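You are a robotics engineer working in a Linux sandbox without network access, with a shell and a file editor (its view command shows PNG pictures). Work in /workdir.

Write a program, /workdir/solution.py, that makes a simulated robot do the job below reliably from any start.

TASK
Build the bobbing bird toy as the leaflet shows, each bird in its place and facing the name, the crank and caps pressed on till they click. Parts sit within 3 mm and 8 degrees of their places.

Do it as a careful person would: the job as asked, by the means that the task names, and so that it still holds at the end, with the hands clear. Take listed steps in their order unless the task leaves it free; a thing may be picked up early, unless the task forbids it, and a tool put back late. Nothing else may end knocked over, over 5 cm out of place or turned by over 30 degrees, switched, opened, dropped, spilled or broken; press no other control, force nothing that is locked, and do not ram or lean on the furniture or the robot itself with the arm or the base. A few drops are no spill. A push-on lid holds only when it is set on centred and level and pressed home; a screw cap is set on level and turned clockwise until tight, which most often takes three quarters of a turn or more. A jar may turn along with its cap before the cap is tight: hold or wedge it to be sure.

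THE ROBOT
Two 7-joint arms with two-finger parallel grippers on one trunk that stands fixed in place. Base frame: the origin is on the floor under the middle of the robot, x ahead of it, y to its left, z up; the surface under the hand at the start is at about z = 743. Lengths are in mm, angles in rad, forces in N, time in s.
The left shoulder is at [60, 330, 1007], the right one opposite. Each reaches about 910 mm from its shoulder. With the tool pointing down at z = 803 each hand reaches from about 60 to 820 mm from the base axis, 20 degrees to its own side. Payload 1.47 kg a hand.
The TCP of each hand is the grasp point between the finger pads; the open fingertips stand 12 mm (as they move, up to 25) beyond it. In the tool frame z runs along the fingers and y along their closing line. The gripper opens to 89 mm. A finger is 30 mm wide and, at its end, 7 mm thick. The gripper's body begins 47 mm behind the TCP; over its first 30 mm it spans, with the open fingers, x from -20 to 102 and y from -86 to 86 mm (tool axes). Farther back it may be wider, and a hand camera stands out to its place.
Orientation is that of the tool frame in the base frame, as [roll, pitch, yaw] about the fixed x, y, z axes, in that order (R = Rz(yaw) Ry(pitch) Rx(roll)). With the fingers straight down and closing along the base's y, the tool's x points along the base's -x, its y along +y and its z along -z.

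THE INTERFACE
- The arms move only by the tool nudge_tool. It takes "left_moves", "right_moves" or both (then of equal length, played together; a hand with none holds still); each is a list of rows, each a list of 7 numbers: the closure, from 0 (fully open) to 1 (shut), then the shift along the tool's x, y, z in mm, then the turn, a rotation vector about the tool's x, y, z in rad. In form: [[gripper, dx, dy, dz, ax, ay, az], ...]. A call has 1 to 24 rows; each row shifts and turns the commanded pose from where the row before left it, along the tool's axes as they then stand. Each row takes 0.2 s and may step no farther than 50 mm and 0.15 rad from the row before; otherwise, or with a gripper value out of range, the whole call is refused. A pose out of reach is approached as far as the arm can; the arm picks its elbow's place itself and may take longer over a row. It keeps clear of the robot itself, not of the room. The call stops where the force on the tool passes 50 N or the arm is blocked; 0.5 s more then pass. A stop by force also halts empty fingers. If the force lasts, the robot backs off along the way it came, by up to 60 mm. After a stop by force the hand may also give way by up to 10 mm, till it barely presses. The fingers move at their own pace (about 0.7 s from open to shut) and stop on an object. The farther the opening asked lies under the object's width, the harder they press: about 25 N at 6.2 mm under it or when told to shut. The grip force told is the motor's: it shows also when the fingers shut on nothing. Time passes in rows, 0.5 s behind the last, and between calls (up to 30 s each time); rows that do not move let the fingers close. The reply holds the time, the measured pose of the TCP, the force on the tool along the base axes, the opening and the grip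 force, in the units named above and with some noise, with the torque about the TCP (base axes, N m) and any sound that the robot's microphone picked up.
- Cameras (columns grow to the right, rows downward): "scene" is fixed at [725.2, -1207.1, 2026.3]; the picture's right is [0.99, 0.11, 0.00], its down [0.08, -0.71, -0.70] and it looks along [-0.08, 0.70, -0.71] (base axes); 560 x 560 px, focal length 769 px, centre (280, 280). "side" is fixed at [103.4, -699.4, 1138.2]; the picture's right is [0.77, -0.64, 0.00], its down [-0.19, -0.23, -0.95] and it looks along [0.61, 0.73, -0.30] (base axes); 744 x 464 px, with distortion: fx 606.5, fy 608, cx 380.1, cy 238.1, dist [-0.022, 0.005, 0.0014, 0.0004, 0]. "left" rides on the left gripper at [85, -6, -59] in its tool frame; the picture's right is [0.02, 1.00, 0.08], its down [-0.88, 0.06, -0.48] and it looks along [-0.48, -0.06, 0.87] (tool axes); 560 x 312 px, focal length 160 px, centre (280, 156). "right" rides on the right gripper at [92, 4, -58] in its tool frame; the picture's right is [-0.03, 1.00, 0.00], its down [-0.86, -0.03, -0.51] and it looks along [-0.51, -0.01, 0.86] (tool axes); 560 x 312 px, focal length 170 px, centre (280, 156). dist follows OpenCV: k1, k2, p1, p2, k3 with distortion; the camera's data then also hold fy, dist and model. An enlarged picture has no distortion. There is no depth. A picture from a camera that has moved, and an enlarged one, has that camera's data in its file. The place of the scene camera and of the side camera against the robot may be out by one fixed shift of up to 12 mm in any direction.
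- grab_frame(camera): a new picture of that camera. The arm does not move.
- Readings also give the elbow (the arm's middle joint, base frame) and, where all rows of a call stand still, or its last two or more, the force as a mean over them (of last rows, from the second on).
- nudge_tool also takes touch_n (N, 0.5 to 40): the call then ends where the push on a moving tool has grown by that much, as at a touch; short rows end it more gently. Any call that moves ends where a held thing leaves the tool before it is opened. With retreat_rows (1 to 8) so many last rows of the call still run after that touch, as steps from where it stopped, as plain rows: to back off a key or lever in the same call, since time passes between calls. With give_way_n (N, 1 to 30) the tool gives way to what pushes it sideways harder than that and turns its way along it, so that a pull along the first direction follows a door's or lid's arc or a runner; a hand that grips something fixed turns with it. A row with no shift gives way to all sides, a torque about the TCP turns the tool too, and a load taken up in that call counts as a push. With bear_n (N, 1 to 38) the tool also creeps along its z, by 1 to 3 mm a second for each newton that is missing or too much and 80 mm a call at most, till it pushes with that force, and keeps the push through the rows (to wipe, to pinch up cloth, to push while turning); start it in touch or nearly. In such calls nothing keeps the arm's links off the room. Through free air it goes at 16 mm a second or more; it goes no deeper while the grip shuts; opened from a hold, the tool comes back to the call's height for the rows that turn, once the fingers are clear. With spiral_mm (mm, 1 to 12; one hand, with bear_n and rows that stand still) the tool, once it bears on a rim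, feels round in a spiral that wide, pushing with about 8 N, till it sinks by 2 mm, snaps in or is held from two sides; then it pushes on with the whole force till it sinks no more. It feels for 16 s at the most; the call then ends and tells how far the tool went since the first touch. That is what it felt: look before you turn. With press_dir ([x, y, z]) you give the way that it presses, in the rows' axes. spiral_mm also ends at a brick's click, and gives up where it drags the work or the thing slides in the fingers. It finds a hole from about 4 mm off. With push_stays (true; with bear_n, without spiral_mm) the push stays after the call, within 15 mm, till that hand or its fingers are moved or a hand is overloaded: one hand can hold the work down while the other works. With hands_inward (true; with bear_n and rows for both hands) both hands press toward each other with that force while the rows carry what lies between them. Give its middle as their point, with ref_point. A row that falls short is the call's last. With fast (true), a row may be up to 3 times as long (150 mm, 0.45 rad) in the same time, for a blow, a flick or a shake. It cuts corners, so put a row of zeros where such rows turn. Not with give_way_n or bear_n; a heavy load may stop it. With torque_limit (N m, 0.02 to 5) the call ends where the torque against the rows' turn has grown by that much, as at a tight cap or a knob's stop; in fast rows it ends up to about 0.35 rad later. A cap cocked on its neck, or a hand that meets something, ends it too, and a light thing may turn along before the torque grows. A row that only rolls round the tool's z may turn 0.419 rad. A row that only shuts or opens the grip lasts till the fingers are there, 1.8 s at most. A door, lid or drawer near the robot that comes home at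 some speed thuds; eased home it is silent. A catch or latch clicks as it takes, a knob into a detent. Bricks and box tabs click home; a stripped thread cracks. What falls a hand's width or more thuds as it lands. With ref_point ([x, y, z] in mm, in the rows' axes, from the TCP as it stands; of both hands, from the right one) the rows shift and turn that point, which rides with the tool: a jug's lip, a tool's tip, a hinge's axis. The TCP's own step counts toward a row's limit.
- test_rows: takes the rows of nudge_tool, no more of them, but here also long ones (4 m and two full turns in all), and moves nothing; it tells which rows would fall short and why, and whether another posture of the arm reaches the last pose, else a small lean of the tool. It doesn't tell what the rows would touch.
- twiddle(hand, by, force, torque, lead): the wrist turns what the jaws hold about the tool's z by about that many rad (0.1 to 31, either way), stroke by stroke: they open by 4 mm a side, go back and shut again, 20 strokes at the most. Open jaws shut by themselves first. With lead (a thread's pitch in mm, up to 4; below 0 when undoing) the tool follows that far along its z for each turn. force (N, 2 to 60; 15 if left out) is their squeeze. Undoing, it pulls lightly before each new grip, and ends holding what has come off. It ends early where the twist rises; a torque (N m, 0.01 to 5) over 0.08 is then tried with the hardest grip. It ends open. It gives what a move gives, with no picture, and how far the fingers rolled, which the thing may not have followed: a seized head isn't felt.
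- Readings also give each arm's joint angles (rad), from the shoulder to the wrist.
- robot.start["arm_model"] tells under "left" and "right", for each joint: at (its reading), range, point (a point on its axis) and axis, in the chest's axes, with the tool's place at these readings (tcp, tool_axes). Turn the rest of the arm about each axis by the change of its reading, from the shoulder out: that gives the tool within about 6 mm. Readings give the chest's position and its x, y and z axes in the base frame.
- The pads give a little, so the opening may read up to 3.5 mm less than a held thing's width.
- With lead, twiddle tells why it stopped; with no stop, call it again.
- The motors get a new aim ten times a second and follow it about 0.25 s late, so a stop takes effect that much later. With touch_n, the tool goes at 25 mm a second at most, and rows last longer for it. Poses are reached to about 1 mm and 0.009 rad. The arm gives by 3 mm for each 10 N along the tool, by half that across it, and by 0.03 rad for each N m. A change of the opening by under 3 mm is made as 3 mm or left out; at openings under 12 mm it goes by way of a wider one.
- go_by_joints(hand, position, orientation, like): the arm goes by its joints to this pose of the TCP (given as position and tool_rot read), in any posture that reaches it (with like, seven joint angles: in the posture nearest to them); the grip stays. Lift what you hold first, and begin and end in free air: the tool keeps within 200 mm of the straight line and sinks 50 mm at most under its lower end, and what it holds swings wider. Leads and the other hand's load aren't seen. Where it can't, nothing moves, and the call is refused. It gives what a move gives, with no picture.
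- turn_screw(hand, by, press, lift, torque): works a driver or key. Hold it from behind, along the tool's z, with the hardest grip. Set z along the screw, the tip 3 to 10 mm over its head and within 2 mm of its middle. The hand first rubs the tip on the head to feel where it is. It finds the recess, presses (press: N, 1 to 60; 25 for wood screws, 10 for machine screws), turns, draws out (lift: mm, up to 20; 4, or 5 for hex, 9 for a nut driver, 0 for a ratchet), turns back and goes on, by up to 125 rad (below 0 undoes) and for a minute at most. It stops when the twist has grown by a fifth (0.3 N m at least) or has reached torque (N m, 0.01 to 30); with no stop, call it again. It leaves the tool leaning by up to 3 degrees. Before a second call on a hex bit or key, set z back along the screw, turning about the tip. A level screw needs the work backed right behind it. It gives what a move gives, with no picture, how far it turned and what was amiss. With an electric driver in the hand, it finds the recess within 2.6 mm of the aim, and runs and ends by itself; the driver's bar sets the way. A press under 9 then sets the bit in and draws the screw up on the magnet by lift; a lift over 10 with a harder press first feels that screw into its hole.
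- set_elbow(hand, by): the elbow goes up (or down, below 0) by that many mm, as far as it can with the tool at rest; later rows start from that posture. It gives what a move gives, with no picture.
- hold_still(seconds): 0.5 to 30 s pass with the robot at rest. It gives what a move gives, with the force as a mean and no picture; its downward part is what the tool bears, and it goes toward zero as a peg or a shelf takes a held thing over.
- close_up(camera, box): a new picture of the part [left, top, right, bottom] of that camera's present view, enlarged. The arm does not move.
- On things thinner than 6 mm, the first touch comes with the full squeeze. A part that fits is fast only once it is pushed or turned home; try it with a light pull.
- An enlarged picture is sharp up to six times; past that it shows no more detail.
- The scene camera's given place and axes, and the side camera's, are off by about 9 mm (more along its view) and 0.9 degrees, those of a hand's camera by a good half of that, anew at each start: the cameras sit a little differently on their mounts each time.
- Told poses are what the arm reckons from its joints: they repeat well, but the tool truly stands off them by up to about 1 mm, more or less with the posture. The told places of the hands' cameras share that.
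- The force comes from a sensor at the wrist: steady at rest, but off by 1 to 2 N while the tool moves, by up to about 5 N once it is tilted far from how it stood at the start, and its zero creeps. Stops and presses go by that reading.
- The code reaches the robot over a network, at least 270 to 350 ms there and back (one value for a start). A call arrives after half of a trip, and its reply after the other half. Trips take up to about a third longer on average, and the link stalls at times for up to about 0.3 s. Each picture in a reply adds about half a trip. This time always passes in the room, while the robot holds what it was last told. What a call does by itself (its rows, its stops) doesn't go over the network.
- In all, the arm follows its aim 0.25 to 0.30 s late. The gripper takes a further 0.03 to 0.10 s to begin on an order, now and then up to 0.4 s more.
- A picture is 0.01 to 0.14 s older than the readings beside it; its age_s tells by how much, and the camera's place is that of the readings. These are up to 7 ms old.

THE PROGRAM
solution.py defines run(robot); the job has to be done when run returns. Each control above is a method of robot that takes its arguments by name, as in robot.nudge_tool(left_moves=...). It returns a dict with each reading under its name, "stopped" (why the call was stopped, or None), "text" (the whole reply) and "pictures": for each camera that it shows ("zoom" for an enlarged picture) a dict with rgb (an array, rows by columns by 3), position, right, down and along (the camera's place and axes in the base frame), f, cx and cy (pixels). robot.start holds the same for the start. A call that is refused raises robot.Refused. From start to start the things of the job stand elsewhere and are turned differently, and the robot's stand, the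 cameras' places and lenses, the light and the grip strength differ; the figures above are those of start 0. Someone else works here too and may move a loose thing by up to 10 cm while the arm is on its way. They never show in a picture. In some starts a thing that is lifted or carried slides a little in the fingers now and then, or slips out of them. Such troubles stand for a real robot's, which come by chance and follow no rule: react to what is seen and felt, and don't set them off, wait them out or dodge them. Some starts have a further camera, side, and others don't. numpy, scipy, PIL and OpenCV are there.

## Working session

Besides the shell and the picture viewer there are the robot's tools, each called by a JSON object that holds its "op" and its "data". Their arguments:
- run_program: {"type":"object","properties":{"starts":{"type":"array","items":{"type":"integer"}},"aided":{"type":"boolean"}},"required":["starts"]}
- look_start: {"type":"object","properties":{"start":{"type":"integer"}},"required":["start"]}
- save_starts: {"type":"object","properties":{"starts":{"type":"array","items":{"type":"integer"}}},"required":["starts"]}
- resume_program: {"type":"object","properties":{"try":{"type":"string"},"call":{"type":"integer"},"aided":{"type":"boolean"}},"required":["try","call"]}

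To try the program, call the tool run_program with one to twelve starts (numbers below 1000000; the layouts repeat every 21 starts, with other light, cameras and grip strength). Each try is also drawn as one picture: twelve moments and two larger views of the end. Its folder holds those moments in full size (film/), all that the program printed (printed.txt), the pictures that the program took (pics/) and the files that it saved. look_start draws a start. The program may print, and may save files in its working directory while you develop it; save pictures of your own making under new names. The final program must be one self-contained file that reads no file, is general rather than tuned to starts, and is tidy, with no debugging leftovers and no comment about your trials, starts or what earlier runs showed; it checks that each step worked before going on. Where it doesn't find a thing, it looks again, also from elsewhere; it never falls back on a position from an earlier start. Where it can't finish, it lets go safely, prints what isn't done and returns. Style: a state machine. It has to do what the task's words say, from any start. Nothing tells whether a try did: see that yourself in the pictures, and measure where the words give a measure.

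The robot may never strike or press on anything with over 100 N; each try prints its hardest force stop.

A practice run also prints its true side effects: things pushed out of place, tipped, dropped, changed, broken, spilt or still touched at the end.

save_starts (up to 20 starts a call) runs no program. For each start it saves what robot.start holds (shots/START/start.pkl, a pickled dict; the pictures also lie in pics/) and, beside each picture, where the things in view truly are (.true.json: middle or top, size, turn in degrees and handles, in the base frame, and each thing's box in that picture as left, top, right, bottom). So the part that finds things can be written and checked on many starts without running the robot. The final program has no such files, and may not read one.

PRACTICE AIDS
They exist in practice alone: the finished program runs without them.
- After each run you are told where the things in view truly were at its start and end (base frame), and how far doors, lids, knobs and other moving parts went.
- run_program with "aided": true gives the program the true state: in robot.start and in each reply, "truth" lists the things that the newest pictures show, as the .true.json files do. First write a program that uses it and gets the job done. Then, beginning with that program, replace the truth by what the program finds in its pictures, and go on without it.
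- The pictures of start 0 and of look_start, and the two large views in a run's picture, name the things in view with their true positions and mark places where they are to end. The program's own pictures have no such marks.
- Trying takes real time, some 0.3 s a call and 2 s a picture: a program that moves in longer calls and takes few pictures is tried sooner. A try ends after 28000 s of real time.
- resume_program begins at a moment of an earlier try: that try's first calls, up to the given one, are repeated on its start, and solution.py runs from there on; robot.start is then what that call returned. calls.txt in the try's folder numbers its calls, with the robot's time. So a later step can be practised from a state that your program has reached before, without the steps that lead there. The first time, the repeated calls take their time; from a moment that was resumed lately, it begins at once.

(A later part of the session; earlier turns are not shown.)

View /tmp/crop.png

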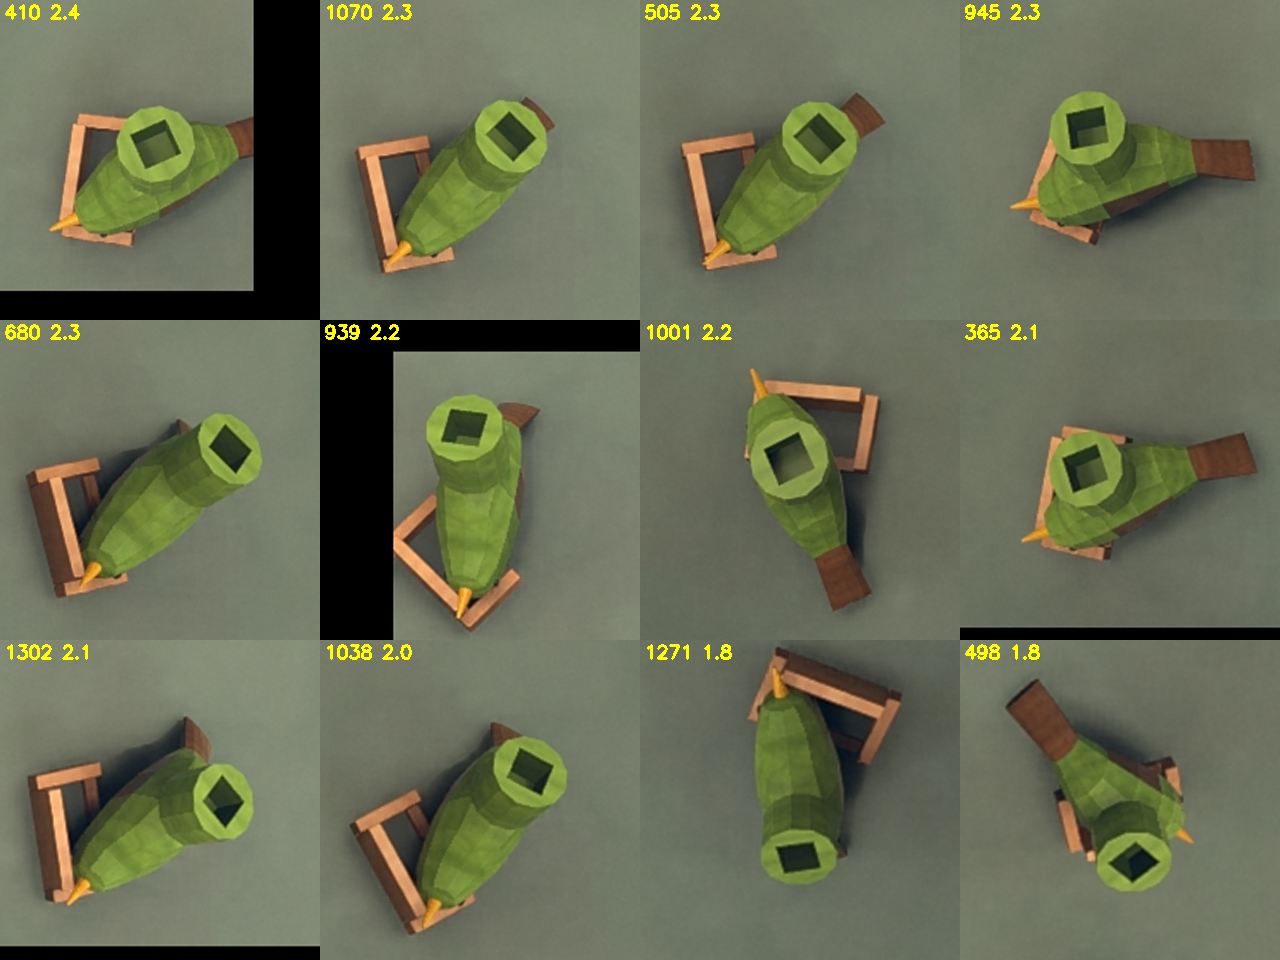

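```bash
cd /workdir && cat src/h_plan.py && sed -n 305,385p src/i_job.py
```

```text
# --------------------------------------------------------------------------- planning holds

HOVER = 70.0  # how high over a part the hand takes its last look
PLAY = 10.0   # how much wider than a part the fingers open
BRACE_GAP = 30.0
MOST_ASIDE, MOST_TURNED = 3.0, np.radians(8)  # how far from its place a part may sit

Hold = namedtuple("Hold", "cost part arm tool width set_down")


class Step:
    """One part's place in the toy: its pose on the frame, the way and the depth it goes in, and what takes it."""

    def __init__(self, name, frame, place, depth, host=None):
        self.name, self.frame, self.place, self.depth, self.host = name, frame, place, depth, host
        self.way, self.standoff = (-X, 8) if name == "crank" else (-Z, 20)
        self.slack = [2, 2, 0.3] + ([0.05] * 3 if name == "rod" or "bird" in name else [0.002, 0.002, 0.05])
        self.play = 7 if name == "rod" else 3  # how far short of its place a part is in all the same
        self.overrun = -1 if "bird" in name else 3  # a push on a bird would turn the cams and tilt the other rods
        self.part, self.loose = None, name in ("crank", "cap")
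        self.askew = 0.0           # what share of its allowance the part takes up in the finished toy
        self.righting = np.eye(4)  # the motion that mends that, in the part's axes

    @property
    def seat(self):
        return self.frame.pose @ self.place

    @property
    def inward(self):
        return self.frame.pose[:3, :3] @ self.way

    @property
    def mouth(self):
        return self.before(self.seat, 0)[:3, 3]

    def before(self, pose, by):
        """A seated pose drawn back till the part is so many mm before the mouth."""
        return shift(*-self.inward * (self.depth + by)) @ pose

    def holds(self, part):
        """Whether a part sits in this place."""
        if part.name != self.name or part.pose is None:
            return False
        off = inv(nearest_twin(part, self.seat, part.pose)) @ part.pose
        mark = part.shape.centre * (part.kind != "bird")
        spin = angle_between(off[:3, 2], Z) if part.kind in ("camshaft", "crank", "cap") else norm(rotvec(off))
        return norm(apply(off, mark) - mark) < MOST_ASIDE and spin < MOST_TURNED


def building_steps(frame, bird_order, scale):
    """The leaflet's steps, in their order."""
    def step(name, place, depth, host=None):
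        lie = frames(0.0, Y, X) if name in ("camshaft", "crank") else np.eye(4)
        return Step(name, frame, shift(*np.multiply(place, scale)) @ lie, depth * scale, host)

    deck_top = DECK_Z + DECK_HEIGHT
    shaft = step("camshaft", (0, 0, SHAFT_Z), POST_TOP - SHAFT_Z + SHAFT_RADIUS)
    crank = step("crank", (SHOULDER, 0, SHAFT_Z), STUB_END - SHOULDER)
    deck = step("deck", (0, 0, DECK_Z), PIN_TOP - DECK_Z)
    caps = [step("cap", (x, PIN_Y, CAP_Z), PIN_TOP - CAP_Z) for x in (-PIN_X, PIN_X)]
    rods, birds = [], []
    for x, phase, paint in zip((-CAM_PITCH, 0, CAM_PITCH), CAM_PHASES, bird_order):
        foot = ROD_Z + CAM_THROW * np.sin(phase)
        rods.append(step("rod", (x, 0, foot), deck_top - foot, deck))
        birds.append(step(BIRD_NAMES[paint], (x, 0, foot + ROD_LENGTH - SOCKET_DEPTH), SOCKET_DEPTH, rods[-1]))
    return [shaft, crank, deck, *caps, *rods, *birds]


def nearest_twin(part, pose, like):
    """Of the poses in which a part looks just as in a given one, that which is turned most like another."""
    twins = pose @ part.twins
    return twins[np.argmin(norm(rotvec(inv(like) @ twins)))]


def ways_to_hold(part, scale):
    """Tool poses in the part's axes, with the widths held and what each way costs.

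    A line is a middle, a closing direction, a width and a cost. A pad place tells where on the pads that
    middle comes: how far from their centre line, how far from their tips, and the cost.
    """
    round_about = spins(Z, 24)[:, :3, 0]
    corners = [(side * 11, 4, 0.5) for side in (-1, 1)]
    if part.kind == "frame":
        lines = [((x, 0, POST_TOP - 6), line, 2 * POST_HALF, 0) for x in (-PIN_X, PIN_X) for line in (Y, -Y)]
        pads = [(0, 6, 0)]
    elif part.kind == "camshaft":
        lines = [((CAM_THROW * np.cos(phase), CAM_THROW * np.sin(phase), z), line, 2 * CAM_RADIUS, abs(z) / 25)
                 for z, phase in zip((-CAM_PITCH, 0, CAM_PITCH), CAM_PHASES) for line in round_about]
        pads = [(0, 10, 0), (0, 6, 0.2)]
    elif part.kind == "crank":
        lines = [(Z * CRANK_THICKNESS / 2, line, 2 * CRANK_RADIUS, 0) for line in round_about]
        lines += [(Z * CRANK_THICKNESS / 2 + 12 * out, line, CRANK_THICKNESS, 2)
                  for out in round_about[::4] for line in (Z, -Z)]
        pads = [(10, 10, 0), (-10, 10, 0), (0, 4, 0.5), *corners]
    elif part.kind == "deck":
        lines = [((x, 0, DECK_HEIGHT / 2), line, 2 * DECK_HALF[1], (x / 40) ** 2)
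                 for x in (-55, -30, 0, 30, 55) for line in (Y, -Y)]
        lines += [((0, y, DECK_HEIGHT / 2), line, DECK_HEIGHT, 1) for y in (-18, 18) for line in (Z, -Z)]
        pads = [(0, 5.5, 0), (0, 2, 0.2), (0, -4.3, 2.5), *corners]
    elif part.kind == "cap":
        lines = [(Z * 7.5, X, 2 * CAP_RADIUS, 0), (Z * 9, X, 2 * CAP_RADIUS, 0.4), (Z * 9.7, Z, CAP_HEIGHT, 2)]
        pads = [(0, 5, 0), (7, 3, 0.25), (-7, 3, 0.25), *corners]
    elif part.kind == "rod":
        lines = [(Z * (ROD_LENGTH - 9), X, 2 * ROD_HALF, 0), (Z * ROD_LENGTH / 2, Z, ROD_LENGTH, 2)]
        pads = [(0, 10, 0), (0, 3, 0.4), (12.5, 2.3, 0.6), (-12.5, 2.3, 0.6)]
    else:
        flanks = [((0, -1, 27.5), side * np.array([np.cos(roll), 0, np.sin(roll)]), 2 * BIRD_HALF + 8 * roll ** 2,
                   2 * abs(roll) ** 0.5) for roll in np.radians(range(-30, 31, 10)) for side in (-1, 1)]
        socket = [(Z * z, line, 20.3, cost) for z, cost in ((8.5, 2), (5, 3))
                  for line in round_about if abs(line[1]) > 0.9]
        head_to_foot = [((0, -11, 24.5), line, 49, 3) for line in (Z, -Z)]
        beak_to_tail = [((0, 2.4, 39.4), line, 73.1, 4) for line in (Y, -Y)]
        lines = flanks + socket + head_to_foot + beak_to_tail
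        pads = [(0, 10, 0), (0, 5, 0.3), *corners]
    tools, widths, costs = [], [], []
    for (middle, line, width, line_cost), (across, deep, pad_cost) in itertools.product(lines, pads):
        axes = spins(line, 36)[:, :3, :3] @ unit(np.cross(line, Z if abs(line[2]) < 0.9 else X))
        poses = frames(np.multiply(middle, scale), np.cross(line, axes), axes)
        tools += list(poses @ shift(-across, 0, deep - fingertip(width * scale)))
        widths += [width * scale] * len(axes)
        costs += [line_cost + pad_cost] * len(axes)
    return np.array(tools), np.array(widths), np.array(costs)


def clear_of(shape, arm, grasps, widths, margin):
    """Whether the opened hand stays off a shape at each of some tool poses, given in the shape's axes."""
    points = np.vstack([shape.skin[::len(shape.skin) // int(6 * shape.radius) + 1], shape.corners[::3]])
    clear = np.zeros(len(grasps), bool)
    for width in np.unique(widths):
        some = np.flatnonzero(widths == width)
        for batch in np.array_split(some, len(some) // 200 + 1):
            clear[batch] = arm.hand(width + PLAY)[0].distance(apply(inv(grasps[batch]), points)).min(1) > margin
    return clear


def roomy_ways_to_hold(bench, part, shape):
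    grasps, widths, costs = ways_to_hold(part, bench.scale)
    clear = clear_of(shape, bench.arms[0], grasps, widths, 3)
    return grasps[clear], widths[clear], costs[clear]


def backed_off(tools, by):
    """Tool poses moved as nearly upward as goes with the pads staying in their planes."""
    tools, line = tools.copy(), tools[..., :3, 1]
    tools[..., :3, 3] += by * unit(Z - line * line[..., 2:])
    return tools


def hovering(tools):
    return shift(0, 0, HOVER - 25) @ backed_off(tools, 25)


def from_above(tools, lenient):
    return (tools[..., 2, 2] < -0.42 + 0.08 * lenient) & (abs(tools[..., 2, 1]) < 0.58 + 0.08 * lenient)


def awkwardness(arm, tools, widths, terrain, lenient=False):
    """What it costs to close or open the fingers at each of some tool poses; infinite where it can't be done."""
    most_strain, least = (1.15, 0) if lenient else (1.0, 2)
    costs = np.full(tools.shape[:-2], np.inf)
    upright = from_above(tools, lenient)
    tools, widths = tools[upright], np.broadcast_to(widths, upright.shape)[upright].round()
    strain = np.maximum(arm.strain(tools, terrain), arm.strain(hovering(tools)))
    cost = strain ** 2 + angle_between(tools[:, :3, 2], -Z) + abs(tools[:, 2, 1])
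    cost[strain > most_strain] = np.inf
    for mishap in arm.mishaps:
        cost += 1.5 * np.exp(-np.sum(((tools - mishap) / [0.5, 0.5, 0.5, 120]) ** 2, axis=(1, 2)))
    for width in np.unique(widths):
        shut, wide = arm.hand(width)[1], arm.hand(width + PLAY)[1]
        shut_tips, tips = (points[points[:, 2] > fingertip(width) - 10] for points in (shut, wide))
        checks = [(points, least, lift, np.inf) for points, lift
                  in ((wide[::24], 0), (shut_tips, 0), (wide[::6], 25), (wide, 0), (tips, 7), (tips, 14), (tips, 21))]
        checks += [(wide[::3], 5, 0, 0.4), (tips, 5, 14, 0.4)]
        for points, margin, lift, price in checks:
            left = np.flatnonzero((widths == width) & np.isfinite(cost))
            for batch in np.array_split(left, len(left) * len(points) // 50000 + 1):
                cost[batch[terrain.room(apply(backed_off(tools[batch], lift), points), margin) < 0]] += price
    costs[upright] = cost
    return costs


def free_spots(bench, part):
    """Roomy places on the board, away from the frame's ends: one handy for each arm and one for both."""
    frame = bench.parts[0]
    work_room = Bulk([box((-170, 170), (-55, 55), (0, 50))])
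    heights = Terrain(bench.terrain([part]).heights, [(work_room, frame.pose)]).heights
    spots = apply(bench.board, grid((-120, 80), (-300, 300), 10))
    bare = np.uint8(abs(heights - bench.board[2, 3]) < 1)
    room = Terrain(cv2.distanceTransform(bare, cv2.DIST_L2, 5), []).height(spots)
    reaches = [norm(spots - arm.shoulder) for arm in bench.arms]
    return spots[list({np.argmax(10 * np.minimum(room, part.shape.radius + 25) - np.maximum(reach, 620) + room / 10)
                       for reach in (*reaches, np.max(reaches, axis=0))})]


def resting_poses(bench, part, sides):
    """Poses in which a part may be put down on one of its first so many undersides, and the rank of that side."""
    poses = [part.lying(underside) for underside in part.undersides[:sides]]
    poses = [(rank, pose) for rank, some in enumerate(poses) for pose in some[::len(some) // (48 // sides + 1) + 1]]
    return [(rank, shift(*spot) @ pose) for spot in free_spots(bench, part) for rank, pose in poses]


def underside_rank(part):
    """Which of its undersides a part lies on; 0 is the usual one."""
    return np.min((part.pose @ part.twins)[:, 2, :3] @ np.transpose(part.undersides), axis=0).argmin()


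def just_above(part, pose):
    """The pose in which to let go of a part that the fingers can't take all the way down: it settles by itself."""
    if part.kind == "deck":
        return shift(0, 0, 20) @ pose @ turn(X * np.radians(57) * np.sign(part.pose[2, 1]), part.shape.centre)
    return shift(0, 0, 11) @ pose


class Holds:
    """The ways to hold a part for a step, and what each costs by arm, twin and grasp."""

    def __init__(self, bench, part, step, ignoring=()):
        self.bench, self.part, self.step, self.terrain = bench, part, step, bench.terrain([part, *ignoring])
        self.grasps, self.widths, self.costs = roomy_ways_to_hold(bench, part, part.shape)
        if part is step.part and part.kind == "crank":
            self.grasps = shift(0, 0, 3) @ self.grasps  # in the finished toy, the deck is close behind it
        self.overhung = abs(apply(inv(self.grasps), part.shape.corners)[..., 1]).max(1) > self.widths / 2 + 4
        self.taking, self.seating = self.prices(part.pose), self.prices(step.seat).min(1, keepdims=True)
        if part.kind == "crank":
            outside, (bracer, _, _, brace) = step.before(step.seat, step.standoff), plan_brace(bench, self.terrain)
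            self.seating = np.maximum(self.seating, self.prices(outside))
            self.seating[bench.arms.index(bracer)] = np.inf
            if brace is None or self.terrain.room(apply(outside, part.shape.skin), 4) < 2:
                self.seating[:] = np.inf

    def prices(self, pose, which=slice(None)):
        """What each hold costs as the part lies in a pose; the fingers also have to get past the part itself."""
        bench, poses, widths = self.bench, pose @ self.part.twins, self.widths[which]
        tools = poses[:, None] @ self.grasps[which]
        costs = np.array([awkwardness(arm, tools, widths, self.terrain, bench.cramped) for arm in bench.arms])
        for lift in (8, 16, 24):
            twin, k = np.nonzero(np.isfinite(costs).any(0) & self.overhung[which])
            passing = inv(poses[twin]) @ backed_off(tools[twin, k], lift)
            costs[:, twin, k] += np.where(clear_of(self.part.shape, bench.arms[0], passing, widths[k], 1), 0, np.inf)
        return costs + self.costs[which] / 2

    def promising(self, pose, prices):
        """The cheapest grasps among those that keep the fingers above the board as the part lies in a pose."""
        tools = (pose @ self.part.twins)[:, None] @ self.grasps
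        x, y, z, height = np.moveaxis(tools[..., 2, :], -1, 0)
        lowest = height + z * fingertip(self.widths) - 16 * abs(x) - abs(y) * self.widths / 2
        good = np.any(from_above(tools, self.bench.cramped) & (lowest > self.bench.board[2, 3]), axis=0)
        return np.argsort(np.where(good, prices.min((0, 1)), np.inf))[:100]

    def cheapest(self, totals, set_down=None):
        hand, twin, k = np.unravel_index(totals.argmin(), totals.shape)
        tool = self.part.pose @ self.part.twins[twin] @ self.grasps[k]
        return Hold(totals.min(), self.part, self.bench.arms[hand], tool, self.widths[k], set_down)

    def best(self):
        """The best hold that takes the part to its seat or, where no single one does that well, to a better place."""
        direct = self.cheapest(self.taking + self.seating)
        if direct.cost < 4 or np.isinf(self.taking.min() + self.seating.min()):
            return direct
        return min(direct, self.aside(direct.cost), key=lambda hold: hold.cost)

    def aside(self, limit=np.inf):
        """The best hold that puts the part down where it is good to take anew."""
        part, best = self.part, self.cheapest(self.taking + np.inf)
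        present = 0 if part.kind == "camshaft" else underside_rank(part)
        lying = resting_poses(self.bench, part, present + 1)
        places = [(pose, pose, rank, 2 + 20 * (part.kind == "camshaft")) for rank, pose in lying]
        if part.kind == "camshaft":
            places = [(pose, pose, 0, 2) for pose in self.step.seat @ spins(Z, 24)] + places
        places += [(just_above(part, pose), pose, rank, 4) for rank, pose in lying if rank < present]
        tilts = angle_between(((self.step.seat @ part.twins)[:, None] @ self.grasps)[..., :3, 2], -Z).min(0)
        for release, pose, rank, price in places:
            prospects = np.minimum(self.seating, 10 + 6 * rank + 12 * tilts * (part.kind == "camshaft"))
            first, last = self.promising(release, self.taking), self.promising(pose, prospects)
            totals = np.full(self.taking.shape, np.inf)
            totals[..., first] = self.taking[..., first] + self.prices(release, first).min(1, keepdims=True) + price
            if totals.min() < min(best.cost, limit):
                onward = np.min(self.prices(pose, last) + prospects[..., last], initial=45)
                hold = self.cheapest(totals + onward + (onward > 10) * 2 * self.bench.chance.random(), release)
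                best = min(best, hold, key=lambda hold: hold.cost)
        return best


def toy_slides(bench, members):
    """Holds on a post that slide the toy to free places on the board, the nearest first."""
    frame = bench.parts[0]
    start, toy, terrain = frame.pose, joined(frame, members), bench.terrain([frame, *members])
    grasps, widths, _ = roomy_ways_to_hold(bench, frame, toy)
    moves = [[*aside, 0, 0, angle] for aside in grid((-120, 80), (-120, 120), 40) for angle in (0, -0.4, 0.4)]
    for move in sorted(moves, key=lambda move: norm(move[:2]) + 100 * abs(move[5]))[1:]:
        pose = nudged(start, move, (0, 0, 0))
        swept = apply(np.array(straight_way(start, pose, 8)[1:]), toy.skin)
        borne = bench.floor.height(apply(pose, grid((-80, 80), (-30, 30), 20))).min() > bench.board[2, 3] - 1
        if borne and terrain.room(swept, 5).min() > -3:
            costs = np.array([awkwardness(arm, np.array([start @ grasps, pose @ grasps]), widths, terrain).sum(0)
                              for arm in bench.arms])
            hand, k = np.unravel_index(costs.argmin(), costs.shape)
            if np.isfinite(costs.min()):
                yield Hold(costs.min(), frame, bench.arms[hand], start @ grasps[k], widths[k], pose)


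def poking_pose(arm, point, way, gap, terrain):
    """A tool pose that has the fingertips on a point, to push or to bear along a way; None if there is no room."""
    tip, choices = fingertip(gap), []
    if way[2] < -0.9:
        for heading, lean in itertools.product(spins(Z, 24), np.radians([0, -10, 10, -20, 20, -30, 30])):
            pose = frames(point, heading[:3, 0], -Z) @ turn(Y * lean, (0, 0, 8))
            choices.append((pose @ shift(0, 0, -tip), 2 * abs(lean)))
    else:
        leans, rolls = np.radians([12, 20, 30]), np.radians([0, -10, 10, -20, 20])
        for side, lean, roll in itertools.product((-1, 1), leans, rolls):
            pose = frames(point, -side * unit(way * [1, 1, 0]), -Z) @ turn(X * roll) @ turn(-Y * side * lean)
            choices.append((pose @ shift(side * 15, 0, 2 - tip), 0.3 * (side < 0)))
    tools, costs = map(np.array, zip(*choices))
    costs = costs + np.max([awkwardness(arm, shift(*-way * back) @ tools, gap, terrain) for back in (8, 14)], axis=0)
    return tools[costs.argmin()] if np.isfinite(costs.min()) else None


def plan_brace(bench, terrain):
    """The arm, point, way and tool pose that hold the far post against a push on the crank."""
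    frame = bench.parts[0].pose
    point, way = apply(frame, np.array([-POST_OUTER, 0, SHAFT_Z]) * bench.scale), frame[:3, 0]
    arm = min(bench.arms, key=lambda arm: arm.shoulder @ way)
    return arm, point, way, poking_pose(arm, point, way, BRACE_GAP, terrain)

        def possible_without(things):
            return np.isfinite(Holds(bench, part, self.step, things).best().cost)

        places = np.vstack([apply(part.pose, part.shape.skin), apply(start, np.outer((-130, 130), X))])
        others = sorted((other for other in self.spare() if other is not part),
                        key=lambda other: other.shape.distance(apply(inv(other.pose), places)).min())
        if others and possible_without(others):
            other = next(other for count, other in enumerate(others, 1) if possible_without(others[:count]))
            hold = Holds(bench, other, [step for step in self.steps if step.name == other.name][-1]).aside()
            if np.isfinite(hold.cost):
                return hold
            others = []
        if np.isfinite(Holds(bench, part, self.step, [frame, *self.built(), *others]).taking.min()):
            for hold in toy_slides(bench, self.built()):
                self.shift_part(frame, hold.set_down)
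                helps = possible_without(others)
                self.shift_part(frame, start)
                if helps:
                    return hold
        return None

    def approach(self):
        bench, (_, part, arm, tool, width, _) = self.bench, self.hold
        grasp, doubts = inv(part.pose) @ tool, level_doubts(part.shape)
        if part.kind == "cap" and abs(part.pose[2, 2]) > 0.9:
            doubts[5] = 1e-5
        bench.rest(bench.other(arm))
        arm.set_gap(width + PLAY)
        bench.travel(arm, hovering(tool))
        self.follow(arm, part, doubts)
        self.hold = self.hold._replace(tool=part.pose @ grasp)
        return State.GRASP

    def grasp(self):
        _, part, arm, tool, width, set_down = self.hold
        arm.glide(backed_off(tool, 25), tool, pace=5, touch_n=5)
        astray = (inv(arm.pose) @ tool)[:3, 3]
        LOG("grasp", astray)
        if norm(astray) > 2.5:
            raise Trouble("the fingers met something on their way down")
        arm.set_gap(0)
        self.counts[self.step, "insertions"] = 0
        if abs(arm.gap - width) > 6:
            arm.set_gap(width + PLAY)
            raise Trouble("the fingers didn't close on it as they should")
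        if part is self.frame:
            return State.SLIDE_TOY
        if part is self.step.part:
            return State.STRAIGHTEN
        arm.load = part
        part.in_hand = part.taken = shift(astray[0], 0, astray[2]) @ inv(tool) @ part.pose
        arm.move_to(shift(0, 0, HOVER) @ tool, pace=12)
        self.feel_in_hand()
        return State.CARRY if set_down is None else State.SET_DOWN

    def slide_toy(self):
        arm, frame = self.hold.arm, self.frame
        grasp = inv(frame.pose) @ self.hold.tool
        arm.glide(self.hold.set_down @ grasp, pace=5, touch_n=18)
        self.shift_part(frame, arm.pose @ inv(grasp))
        self.let_go()
        self.follow_frame(arm)
        return State.PLAN

    def tool_for(self, poses):
        """The best tool pose that brings the held part to a pose, or to one of several."""
        arm, part, terrain = self.hold.arm, self.hold.part, self.bench.terrain()
        tools = (poses.reshape(-1, 1, 4, 4) @ part.twins @ inv(part.in_hand)).reshape(-1, 4, 4)
        for lift in (0, 3, 8):
            costs = awkwardness(arm, shift(0, 0, lift) @ tools, arm.gap, terrain, lenient=lift > 0)
            if np.isfinite(costs.min()):
                return tools[np.argmin(costs + 0.03 * abs(solve_joints(arm.shoulder, tools)[0][:, 6] - arm.joints[6]))]
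        raise Trouble("it can't be put there as it now sits in the fingers")

    def set_down(self):
        arm, part = self.hold.arm, self.hold.part
        self.bench.travel(arm, shift(0, 0, HOVER) @ self.tool_for(self.hold.set_down))
        self.feel_in_hand()
        self.put_down(self.tool_for(self.hold.set_down))
        part.pose = nearest_twin(part, self.hold.set_down, part.pose)
```

```bash
cd /workdir && cat src/d_vision.py src/a_geom.py; cat /tmp/meas026.txt; cat dev/env.py /tmp/rep.py dev/build.sh; nproc
```

```text
# --------------------------------------------------------------------------- pictures


def camera_pose(data):
    """The camera's pose as a picture's data tell it."""
    along = unit(data["along"])
    return frames(data["position"], unit(np.cross(data["down"], along)), along)


class Picture:
    """One picture, with its camera's pose and the bodies that may hide something in it."""

    SHADES = 100  # kept for each unit of the Lab colours

    def __init__(self, data, pose, screens=(), mat_tint=0.0):
        self.pose, self.screens, self.mat_tint = pose, list(screens), mat_tint
        self.f, self.centre = data["f"], np.array([data["cx"], data["cy"]]) - 0.5
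        self.rgb = np.asarray(data["rgb"], np.uint8)
        self.size = np.array(self.rgb.shape[1::-1])
        lab = cv2.GaussianBlur(cv2.cvtColor(self.rgb / np.float32(255), cv2.COLOR_RGB2Lab), (0, 0), 0.7)
        self.lab = np.int16(lab * np.float32([1, 1.5, 1.5]) * self.SHADES)

    @property
    def eye(self):
        return self.pose[:3, 3]

    def project(self, points):
        local = (points - self.eye) @ self.pose[:3, :3]
        return self.centre + self.f * local[..., :2] / np.maximum(local[..., 2:], 1e-3)

    def holds(self, pixels, border=2):
        return np.all((pixels >= border) & (pixels <= self.size - 1 - border), axis=-1)

    def pixels_per_mm(self, point):
        return self.f / max((point - self.eye) @ self.pose[:3, 2], 1.0)

    def shows(self, points, screens=(), margin=0.5):
        """Whether points lie in the picture and nothing known stands before them."""
        seen = self.holds(self.project(points))
        for shape, pose in self.screens + list(screens):
            back = inv(pose)
            seen[seen] = ~shape.hides(apply(back, points[seen]), apply(back, self.eye), margin)
        return seen

    def colours(self, points):
        return sample(self.rgb, self.project(points)) / 255

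    def tints(self, points):
        return -np.diff(np.log(self.colours(points) + 0.02), axis=-1)

    def painted(self, points, tints):
        """How well (0 to 1) the colours seen at some points agree with a paint, or each with its own."""
        tints = np.asarray(tints)
        return 1 / (1 + (norm((self.tints(points) - self.mat_tint - tints[..., :2]) / tints[..., 2:]) / 2.4) ** 6)

    def edge_map(self, low, high, reach):
        """For each of eight directions, how clear an edge runs within reach (pixels) of each pixel in a window."""
        reach, window = int(np.clip(round(reach), 1, 12)), self.lab[low[1]:high[1] + 1, low[0]:high[0] + 1]
        dx, dy = (cv2.Sobel(window, cv2.CV_32F, *order, scale=1 / 8 / self.SHADES) for order in ((1, 0), (0, 1)))
        even, odd = (dy * dy - dx * dx) @ np.ones(3, np.float32), (-2 * dx * dy) @ np.ones(3, np.float32)
        power = np.hypot(even, odd) + 1e-6
        clarity = np.clip(1.3 * (power ** 0.5 - 0.7) / (power ** 0.5 + 1.5), 0, 1)
        disc = cv2.getStructuringElement(cv2.MORPH_ELLIPSE, (2 * reach + 1, 2 * reach + 1))
        layers = []
        for angle in np.arange(8, dtype=np.float32) * np.float32(np.pi / 4):
            aligned = (even * np.cos(angle) + odd * np.sin(angle)) / power
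            layer = np.uint8(255 * clarity * np.clip(2.5 * aligned - 1.2, 0, 1))
            near = cv2.blur(cv2.dilate(layer, disc), (reach | 1, reach | 1))
            layers.append(cv2.addWeighted(near, 0.78, layer, 0.22, 0))
        return np.array(layers)


def sample(image, pixels):
    """An image's values between its pixels, for an array of pixels of any form."""
    flat = pixels.reshape(-1, 2).astype(np.float32)
    padded = np.zeros((len(flat) // 1024 + 1, 1024, 2), np.float32)
    padded.reshape(-1, 2)[:len(flat)] = flat
    values = cv2.remap(image, padded, None, cv2.INTER_LINEAR, borderMode=cv2.BORDER_REPLICATE)
    return values.reshape((-1,) + image.shape[2:])[:len(flat)].reshape(pixels.shape[:-1] + image.shape[2:])


class Outline:
    """The edges of a posed shape that a picture should show, and the picture's edges near them."""

    PEAKS = 3

    def __init__(self, picture, shape, pose, screens=()):
        index, weights = shape.seen_edges(apply(inv(pose), picture.eye))
        world = apply(pose, shape.points[index])
        seen = picture.shows(world, screens)
        self.picture, self.index, world = picture, index[seen], world[seen]
        self.points = shape.points[self.index]
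        self.pixels = picture.project(world)
        along = picture.project(world + 0.1 * shape.tangents[self.index] @ pose[:3, :3].T) - self.pixels
        self.along = unit(along)
        self.across = self.along[:, ::-1] * [1, -1]
        self.weights = weights[seen] * shape.lengths[self.index] * norm(along) * 10

    def find_edges(self, reach):
        """Notes the clearest edges of the same direction within reach (pixels) of each sample."""
        steps = np.arange(-int(reach) - 2, int(reach) + 3)
        grid = (self.pixels[:, None, None] + self.across[:, None, None] * steps[:, None]
                + self.along[:, None, None] * np.array([-1.5, 0, 1.5])[:, None, None])
        colours = sample(self.picture.lab, grid) / np.float32(Picture.SHADES)
        profile = colours.mean(1)
        slope = norm(profile[:, 2:] - profile[:, :-2]) / 2
        askew = norm(colours[:, 2, 2:-2] - colours[:, 0, 2:-2]) / 3
        before, here, after = slope[:, :-2], slope[:, 1:-1], slope[:, 2:]
        peak = (here > before) & (here >= after) & (askew < 0.6 * here)
        offsets = steps[2:-2] + 0.5 * (before - after) / np.minimum(before - 2 * here + after, -1e-6)
        strength = np.where(peak, np.maximum(here - 0.7, 0) / (here + 1.5), 0)
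        best = np.argsort(-strength, axis=1)[:, :self.PEAKS]
        self.strength = np.take_along_axis(strength, best, 1)
        self.offsets = np.where(self.strength > 0, np.take_along_axis(offsets, best, 1), 0)
        return self

    def moved_by(self, pose):
        """How far (pixels) each sample moves across its edge when the shape takes this pose."""
        return dot(self.picture.project(apply(pose, self.points)) - self.pixels, self.across)

    def misses(self, moved, spread):
        """The distance from each moved sample to its likeliest edge, and how likely that edge is."""
        gaps = self.offsets - moved[..., None]
        belief = self.strength / (1 + (gaps / spread) ** 2) ** 2
        best = belief.argmax(-1)[..., None]
        return np.take_along_axis(gaps, best, -1)[..., 0], np.take_along_axis(belief, best, -1)[..., 0]


def fit_edges(pictures, shape, place, doubts, reaches, screens=(), slack=0.3):
    """Finds the values x for which the shape, posed by place(x, picture), lies on the pictures' edges.

    doubts tell how far each value may stray from 0, reaches (mm) how far edges are sought round by
    round, and slack (mm) how far a camera may stand off its place. Returns x, and for each picture
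    the share of the outline that was found.
    """
    n = len(doubts)
    doubts = np.r_[doubts, np.full(3 * len(pictures), slack)]
    x = np.zeros(len(doubts))

    def posed(values, k):
        return shift(*values[n + 3 * k:n + 3 * k + 3]) @ place(values[:n], pictures[k])

    for reach in reaches:
        views = []
        for k, picture in enumerate(pictures):
            pose = posed(x, k)
            zoom = picture.pixels_per_mm(apply(pose, shape.centre))
            outline = Outline(picture, shape, pose, screens).find_edges(max(reach * zoom, 2.5))
            slopes = np.zeros((len(outline.points), len(x)))
            for j in [*range(n), *range(n + 3 * k, n + 3 * k + 3)]:
                slopes[:, j] = outline.moved_by(posed(x + 1e-4 * np.eye(len(x))[j], k)) / 1e-4
            views.append((outline, slopes, max(reach * zoom / 2, 0.8)))
        step = np.zeros(len(x))
        for _ in range(6):
            matrix, pull = np.diag(doubts ** -2.0), -x / doubts ** 2
            for outline, slopes, spread in views:
                moved = slopes @ step
                gaps, belief = outline.misses(moved, spread)
                weights = 0.3 * belief * outline.weights / spread ** 2
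                matrix += slopes.T @ (slopes * weights[:, None])
                pull += slopes.T @ (weights * (gaps + moved))
            step = np.linalg.solve(matrix, pull)
        x += step
    found = [np.sum(outline.weights * np.minimum(outline.misses(slopes @ step, 2 * spread)[1] / 0.4, 1))
             / max(outline.weights.sum(), 20) for outline, slopes, spread in views]
    return x[:n], np.array(found)


def nudged(pose, x, about):
    """A pose shifted by x[:3] and turned by x[3:6] about a point given in its own axes."""
    return shift(*x[:3]) @ turn(x[3:6], apply(pose, about)) @ pose



def match_edges(picture, shape, poses, spots, reach, count=64):
    """How much of the shape's outline a picture has, for each pose shifted to each of some nearby spots."""
    middle, corners = spots.mean(0), apply(poses, shape.corners).reshape(-1, 3)
    bounds = zip(spots.min(0) + corners.min(0) - reach, spots.max(0) + corners.max(0) + reach)
    pixels = np.clip(picture.project(np.array(list(itertools.product(*bounds)))), 0, picture.size - 1).astype(int)
    low, high = pixels.min(0), pixels.max(0)
    layers = picture.edge_map(low, high, reach * picture.pixels_per_mm(middle))
    shifts, centre = np.float32((spots - middle) @ picture.pose[:3, :3]), np.float32(picture.centre + 0.5 - low)
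    scores = np.zeros((len(poses), len(spots)))
    for k, pose in enumerate(inv(picture.pose) @ shift(*middle) @ poses):
        index, weights = shape.edges_toward(inv(pose)[:3, 3])
        points, tangents = apply(pose, shape.points[index]), shape.tangents[index] @ pose[:3, :3].T
        along = tangents[:, :2] - points[:, :2] * tangents[:, 2:] / points[:, 2:]
        run = np.cumsum(weights * shape.lengths[index] * norm(along))
        picked = np.searchsorted(run, (np.arange(count) + 0.5) * run[-1] / count)
        direction = np.round(np.arctan2(along[picked, 1], along[picked, 0]) * 8 / np.pi).astype(int) % 8
        x, y, z = np.float32(points[picked]).T[:, None] + shifts.T[..., None]
        columns = np.clip(picture.f * x / z + centre[0], 0, layers.shape[2] - 1).astype(int)
        rows = np.clip(picture.f * y / z + centre[1], 0, layers.shape[1] - 1).astype(int)
        scores[k] = layers[direction, rows, columns].mean(1) / 255
    return scores


def search(pictures, shape, poses, spots, reach, screens=(), count=1):
    """The likeliest distinct placings of a shape: one of the poses, shifted to one of the spots."""
    scores, views = np.zeros((len(poses), len(spots)), np.float32), np.full(len(spots), 0.3)
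    cells = np.unique(spots[:, :2] // (40 * reach), axis=0, return_inverse=True)[1].ravel()
    middles = spots + apply(poses, shape.centre[None]).mean(0)
    for picture in pictures:
        seen = picture.shows(middles, screens)
        views += seen
        for cell in np.unique(cells[seen]):
            chosen = seen & (cells == cell)
            scores[:, chosen] += match_edges(picture, shape, poses, spots[chosen], reach)
    best, found = scores.max(0, initial=0) / views, []
    while len(found) < count and best.max(initial=0) > 0:
        k = best.argmax()
        found.append((best[k], shift(*spots[k]) @ poses[scores[:, k].argmax()]))
        best[norm(spots - spots[k]) < 4 * reach] = 0
    return found


def grid(xs, ys, step, z=0.0):
    """Points spread over a level rectangle."""
    x, y = np.mgrid[xs[0]:xs[1] + 1e-6:step, ys[0]:ys[1] + 1e-6:step].reshape(2, -1)
    return np.c_[x, y, np.full(len(x), z)]


def headings(pose, degrees):
    """A pose turned about the upright through the origin by each of some angles."""
    return np.array([turn(Z * angle) @ pose for angle in np.radians(degrees)])
"""Builds the bobbing bird toy: camshaft, crank, deck, caps, rods and birds, in the leaflet's order.

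Every part is found by fitting its outline to the hand cameras' pictures. A planner chooses a hand and a hold
that take the part to its seat, by way of a new grip or a cleared space where that is needed. Just before each
insertion the seat and the held part are measured by the same camera; the rest is done by feel, and the crank and
the caps are pressed till they click. Job, at the end of the file, is the state machine that leads through all this.

Lengths are in mm, angles in rad, forces in N, and poses are 4 x 4 matrices.
"""
import copy
import itertools
from collections import Counter, namedtuple
from contextlib import suppress
from enum import Enum, auto

import cv2
import numpy as np
from scipy.optimize import least_squares, linprog
from scipy.spatial import ConvexHull
from scipy.spatial.transform import Rotation

# --------------------------------------------------------------------------- geometry

X, Y, Z = np.eye(3)


def unit(v):
    v = np.asarray(v, float)
    return v / np.maximum(np.linalg.norm(v, axis=-1, keepdims=True), 1e-12)


def norm(v):
    return np.linalg.norm(v, axis=-1)


def dot(a, b):
    return np.einsum("...i,...i", a, b)


def shift(x=0.0, y=0.0, z=0.0):
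    T = np.eye(4)
    T[:3, 3] = x, y, z
    return T


def turn(rotvec, about=(0, 0, 0)):
    """The rigid motion that turns by a rotation vector about a point."""
    T = np.eye(4)
    T[:3, :3] = cv2.Rodrigues(np.asarray(rotvec, float))[0]
    T[:3, 3] = about - T[:3, :3] @ about
    return T


def frames(origin, x_axis, z_axis):
    """Poses (one or many) from their origin and their x and z axes."""
    origin, x_axis, z_axis = np.broadcast_arrays(origin, x_axis, z_axis)
    T = np.zeros(origin.shape[:-1] + (4, 4))
    T[..., :3, :] = np.stack([x_axis, np.cross(z_axis, x_axis), z_axis, origin], -1)
    T[..., 3, 3] = 1
    return T


def inv(T):
    return np.linalg.inv(T)


def apply(T, points):
    """Points moved by a pose, or by each of many poses."""
    origin = T[:3, 3] if T.ndim == 2 else T[..., None, :3, 3]
    return np.asarray(points, float) @ np.swapaxes(T[..., :3, :3], -1, -2) + origin


def rotvec(T):
    return Rotation.from_matrix(T[..., :3, :3]).as_rotvec()


def angle_between(a, b):
    return np.arccos(np.clip(dot(unit(a), unit(b)), -1, 1))


def wrap(angle):
    return (angle + np.pi) % (2 * np.pi) - np.pi


def swing(a, b):
    """The rotation vector of the shortest turn from direction a to direction b."""
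    axis = np.cross(a, b)
    if norm(axis) < 1e-9:
        axis = np.cross(a, X if abs(a[0]) < 0.9 else Y)
    return unit(axis) * angle_between(a, b)

174 scale 0.973 0.95 | r [ 0.1 -2.2 -0.3] 2.2 mm (socket 1.5) 1.9 deg | w [-0.2  1.2  0.5] 1.3 mm (socket 0.9) 1.3 deg | g [-0.2 -0.6 -0.1] 0.7 mm (socket 0.4) 0.8 deg | crank -5.6 deg (0.13)
173 scale 1.022 0.91 | r [ 0.2 -0.2 -0.7] 0.7 mm (socket 0.8) 0.4 deg | w [ 0.5  1.3 -0. ] 1.4 mm (socket 0.9) 1.1 deg | g [ 0.3 -1.7 -0.7] 1.8 mm (socket 1.1) 2.2 deg | crank 0.5 deg (0.98)
175 scale 1.008 0.94 | r [ 0.  -2.3  0.5] 2.3 mm (socket 1.8) 1.4 deg | w [-0.7  0.2  0.9] 1.2 mm (socket 1.2) 0.8 deg | g [-0.4 -2.5  0.5] 2.6 mm (socket 1.6) 2.5 deg | crank -3.1 deg (0.19)
176 scale 1.023 0.94 | r [-0.4 -0.9 -0.4] 1.1 mm (socket 1.0) 0.4 deg | w [-0.2  1.9  0.2] 1.9 mm (socket 1.1) 1.8 deg | g [-0.2 -1.2 -0.5] 1.3 mm (socket 0.9) 1.1 deg | crank 4.7 deg (0.20)
177 scale 1.005 0.85 | r [-0.2 -1.9  0.2] 1.9 mm (socket 1.0) 2.1 deg | w [-0.2  1.2  0.3] 1.3 mm (socket 0.8) 1.3 deg | g [ 0.  -1.5  0.3] 1.6 mm (socket 0.9) 1.6 deg | crank 1.8 deg (0.95)
178 scale 1.005 0.94 | r [-0.3 -1.5  0.4] 1.6 mm (socket 1.1) 1.1 deg | w [-0.1 -0.5  0.7] 0.9 mm (socket 0.7) 0.7 deg | g [ 0.  -2.3  0.6] 2.4 mm (socket 1.4) 2.5 deg | crank -0.5 deg (0.99)
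179 scale 1.000 0.93 | r [-0.5  1.7 -0.4] 1.8 mm (socket 1.0) 1.9 deg | w [-0.1  1.7  0.3] 1.8 mm (socket 0.8) 2.5 deg | g [ 0.4 -1.3  0.1] 1.4 mm (socket 1.0) 1.1 deg | crank -1.0 deg (0.93)
180 scale 0.998 0.77 | r [-0.3 -1.4 -0.7] 1.6 mm (socket 1.1) 1.5 deg | w [0.1 1.5 0.2] 1.6 mm (socket 1.2) 0.9 deg | g [-0.1 -1.1 -1.1] 1.6 mm (socket 1.2) 1.8 deg | crank -1.2 deg (0.97)
184 scale 1.026 0.86 | r [-0.1  1.6  0.1] 1.6 mm (socket 0.8) 1.9 deg | w [ 0.2  2.1 -0.4] 2.1 mm (socket 1.1) 2.5 deg | g [ 0.6 -0.9  0. ] 1.1 mm (socket 1.0) 0.8 deg | crank 1.2 deg (0.24)
186 scale 0.974 0.95 | r [-0.2  1.7  0.3] 1.7 mm (socket 1.2) 1.5 deg | w [0.  1.8 0.6] 1.9 mm (socket 1.2) 1.8 deg | g [-0.1 -0.8  0.6] 1.0 mm (socket 0.8) 1.0 deg | crank 0.6 deg (0.99)
192 scale 1.008 0.85 | r [-0.7  1.  -0.3] 1.2 mm (socket 0.6) 2.5 deg | w [-0.3  0.6 -0.1] 0.6 mm (socket 0.3) 2.0 deg | g [ 0.2 -1.9  0.3] 2.0 mm (socket 1.5) 1.2 deg | crank 2.0 deg (0.87)
import sys,pickle,time,glob,json,os
sys.path.insert(0,'/workdir/dev')
from mont import mont
import truth
for f in sorted(glob.glob('/workdir/src/*.py')): exec(compile(open(f).read(),f,'exec'))
np.set_printoptions(suppress=True,precision=2,linewidth=200)
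def LOG(*a): print(*[np.round(x,2) if isinstance(x,(np.ndarray,float)) else x for x in a])
KEEP={}
def dec(d): return dict(d,rgb=cv2.imdecode(d['rgb'],1))
def rec(s):
    f=sorted(glob.glob(f'/workdir/runs/*{s}/rec.pkl' if isinstance(s,str) else f'/workdir/runs/*_start{s}/rec.pkl'))[-1]; R=pickle.load(open(f,'rb'))
    if 'log' not in R:
        R['log']=[]; g=open(f.replace('rec.pkl','calls.pkl'),'rb')
        while g.peek(1): R['log'].append(pickle.load(g))
    return R
def bgr(p): return (np.clip((p.rgb[:,:,::-1]/255)**0.8,0,1)*255).astype(np.uint8)
def draw(pic,items,k=2,crop=True,size=None):
    im=cv2.resize(bgr(pic),None,fx=k,fy=k,interpolation=cv2.INTER_CUBIC); allp=[]
    for shape,pose in items:
        o=Outline(pic,shape,pose,[i for i in items if i[1] is not pose]); P=(o.pixels+.5)*k-.5; allp.append(P)
        for p in P: cv2.circle(im,(int(p[0]*16),int(p[1]*16)),12,(255,255,0),-1,cv2.LINE_AA,4)
    P=np.vstack(allp if crop is True or not crop else allp[:crop])
    if crop and len(P):
        a=np.maximum(P.min(0)-25*k,0).astype(int); b=(P.max(0)+25*k).astype(int); im=im[a[1]:b[1],a[0]:b[0]]
    if size:
        f=min(size[0]/im.shape[1],size[1]/im.shape[0]); im=cv2.resize(im,None,fx=f,fy=f,interpolation=cv2.INTER_AREA)
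    return im
def euler(T): return np.degrees(Rotation.from_matrix(T[:3,:3]).as_euler('xyz'))
def true_board(s):
    T=truth.load(s%21 if s>39 else s); sh=[t for t in T if 'camshaft' in t['name']][0]; cr=[t for t in T if 'crank' in t['name']][0]; f=[t for t in T if 'frame' in t['name']][0]
    sc=sh['size'][2]/200; b=[t for t in T if 'project board' in t['name']]
    yaw=(b[0]['yaw']+45)%90-45 if b else cr['yaw'] if s%21!=18 else 4
    B=turn(Z*np.radians(yaw)); B[:3,3]=np.array(sh['centre'])-B[:3,:3]@[88*sc,-4,0]
    if b: B[:2,3]=b[0]['centre'][:2]
    B[2,3]=f['foot_top_z'][0]
    return B,sc,T
def load_views(s,fixes=None):
    R=rec(s); K=R['keep']
    class Rb: start=R['start']
    bench=Bench(Rb); out=[]
    if fixes is not None:
        for a,f in zip(bench.arms,fixes): a.set_mount(a.mount@f)
    for tag,side,d in K['pics']:
        a=bench.arms[side=='right']; p=Picture(dec(d),d['tool']@a.mount,[(a.hand(88)[0],d['tool'])]); p.tag=tag; p.side=side; out.append(p)
    return bench,K,out
def SHOW(*a): pass
def DUMP(*a): pass
def TEST(*a): return False
class Replay:
    """Plays a recorded run back to the program, call by call."""
    class Refused(Exception): pass
    def __init__(s,R,n=0): s.R=R; s.start=R['start']; s.n=n
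    def __getattr__(s,name):
        def call(**kw):
            nm,k,r=s.R['log'][s.n]; s.n+=1
            assert nm==name,(s.n,nm,name)
            if isinstance(r,str): raise s.Refused(r)
            return dict(r,pictures={c:dec(v) for c,v in r['pictures'].items()})
        return call
def restore(R,n,state=None):
    """The job as it was at the last dump at or before call n."""
    key=[k for k in R['keep'] if k[0]<=n and state in(None,k[1])][-1]; K=R['keep'][key]
    job=Job(Replay(R,key[0])); b=job.bench; b.set_board(K['board'],K['scale']); b.parts=[]
    for kind,paint,pose,ih in K['parts']:
        p=Part(kind,b.scale,paint); p.pose,p.in_hand,p.taken=pose,ih,ih; b.parts.append(p)
    job.frame=b.parts[0]; P=lambda i:None if i is None else b.parts[i]
    last=[r for _,_,r in R['log'][:key[0]] if not isinstance(r,str) and 'left_position' in r][-1]
    for a,(m,tm,tint,cl,load,*_) in zip(b.arms,K['arms']): a.set_mount(m); a.mat_tint=tint; a.closure=cl; a.load=P(load); a.note(last); a.aim=a.pose
    if K['steps']:
        inv_names={v:k for k,v in BIRD_NAMES.items()}
        job.steps=building_steps(job.frame,[inv_names[s[0]] for s in K['steps'][-3:]],b.scale)
        for s,(_,i,l) in zip(job.steps,K['steps']): s.part=P(i); s.loose=l
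        job.step=None if K['step'] is None else job.steps[K['step']]
    if K['hold']: h=K['hold']; job.hold=Hold(h[0],P(h[1]),b.arms[h[2]],*h[3:])
    job.goal=K['goal']; return job
def views(R,job,a,b):
    """The mosaics taken in calls a..b."""
    out=[]; n=a-1; log=R['log']
    while n<min(b,len(log)):
        if log[n][0]!='close_up': n+=1; continue
        last=[r for _,_,r in log[:n] if not isinstance(r,str) and 'left_position' in r][-1]
        side=log[n][1]['camera']; arm=job.bench.arms[side=='right']; m=n+1; B=lambda i:np.array(log[i][1]['box'])
        while m<len(log) and log[m][0]=='close_up' and log[m][1]['camera']==side and abs((B(m)[2]-B(m)[0])-(B(n)[2]-B(n)[0]))<1e-6 and (abs(B(m)[0]-B(m-1)[2])<1e-6 or abs(B(m)[1]-B(m-1)[3])<1e-6): m+=1
        shots=[dec(log[i][2]['pictures']['zoom']) for i in range(n,m)]; w=sum(abs(B(i)[1]-B(n)[1])<1e-6 for i in range(n,m))
        tool=camera_pose(shots[0])@inv(arm.told_mount)
        p=Picture({**shots[0],'rgb':np.vstack([np.hstack([s['rgb'] for s in shots[k:k+w]]) for k in range(0,len(shots),w)])},tool@arm.mount,[(arm.hand(last[side+'_finger_gap'])[0],tool)],arm.mat_tint)
        p.n=m; p.tiles=m-n; p.side=side; p.tool=tool; out.append(p); n=m
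    return out
J,H,F,G='src/i_job.py','src/h_plan.py','src/f_bench.py','src/g_sight.py'
def rep(f,a,b):
    t=open(f).read(); assert t.count(a)==1,(f,a,t.count(a)); open(f,'w').write(t.replace(a,b))
cd /workdir; cat src/*.py dev/record.py "$@" > solution.py; python -m py_compile solution.py; rm -rf __pycache__
2
```

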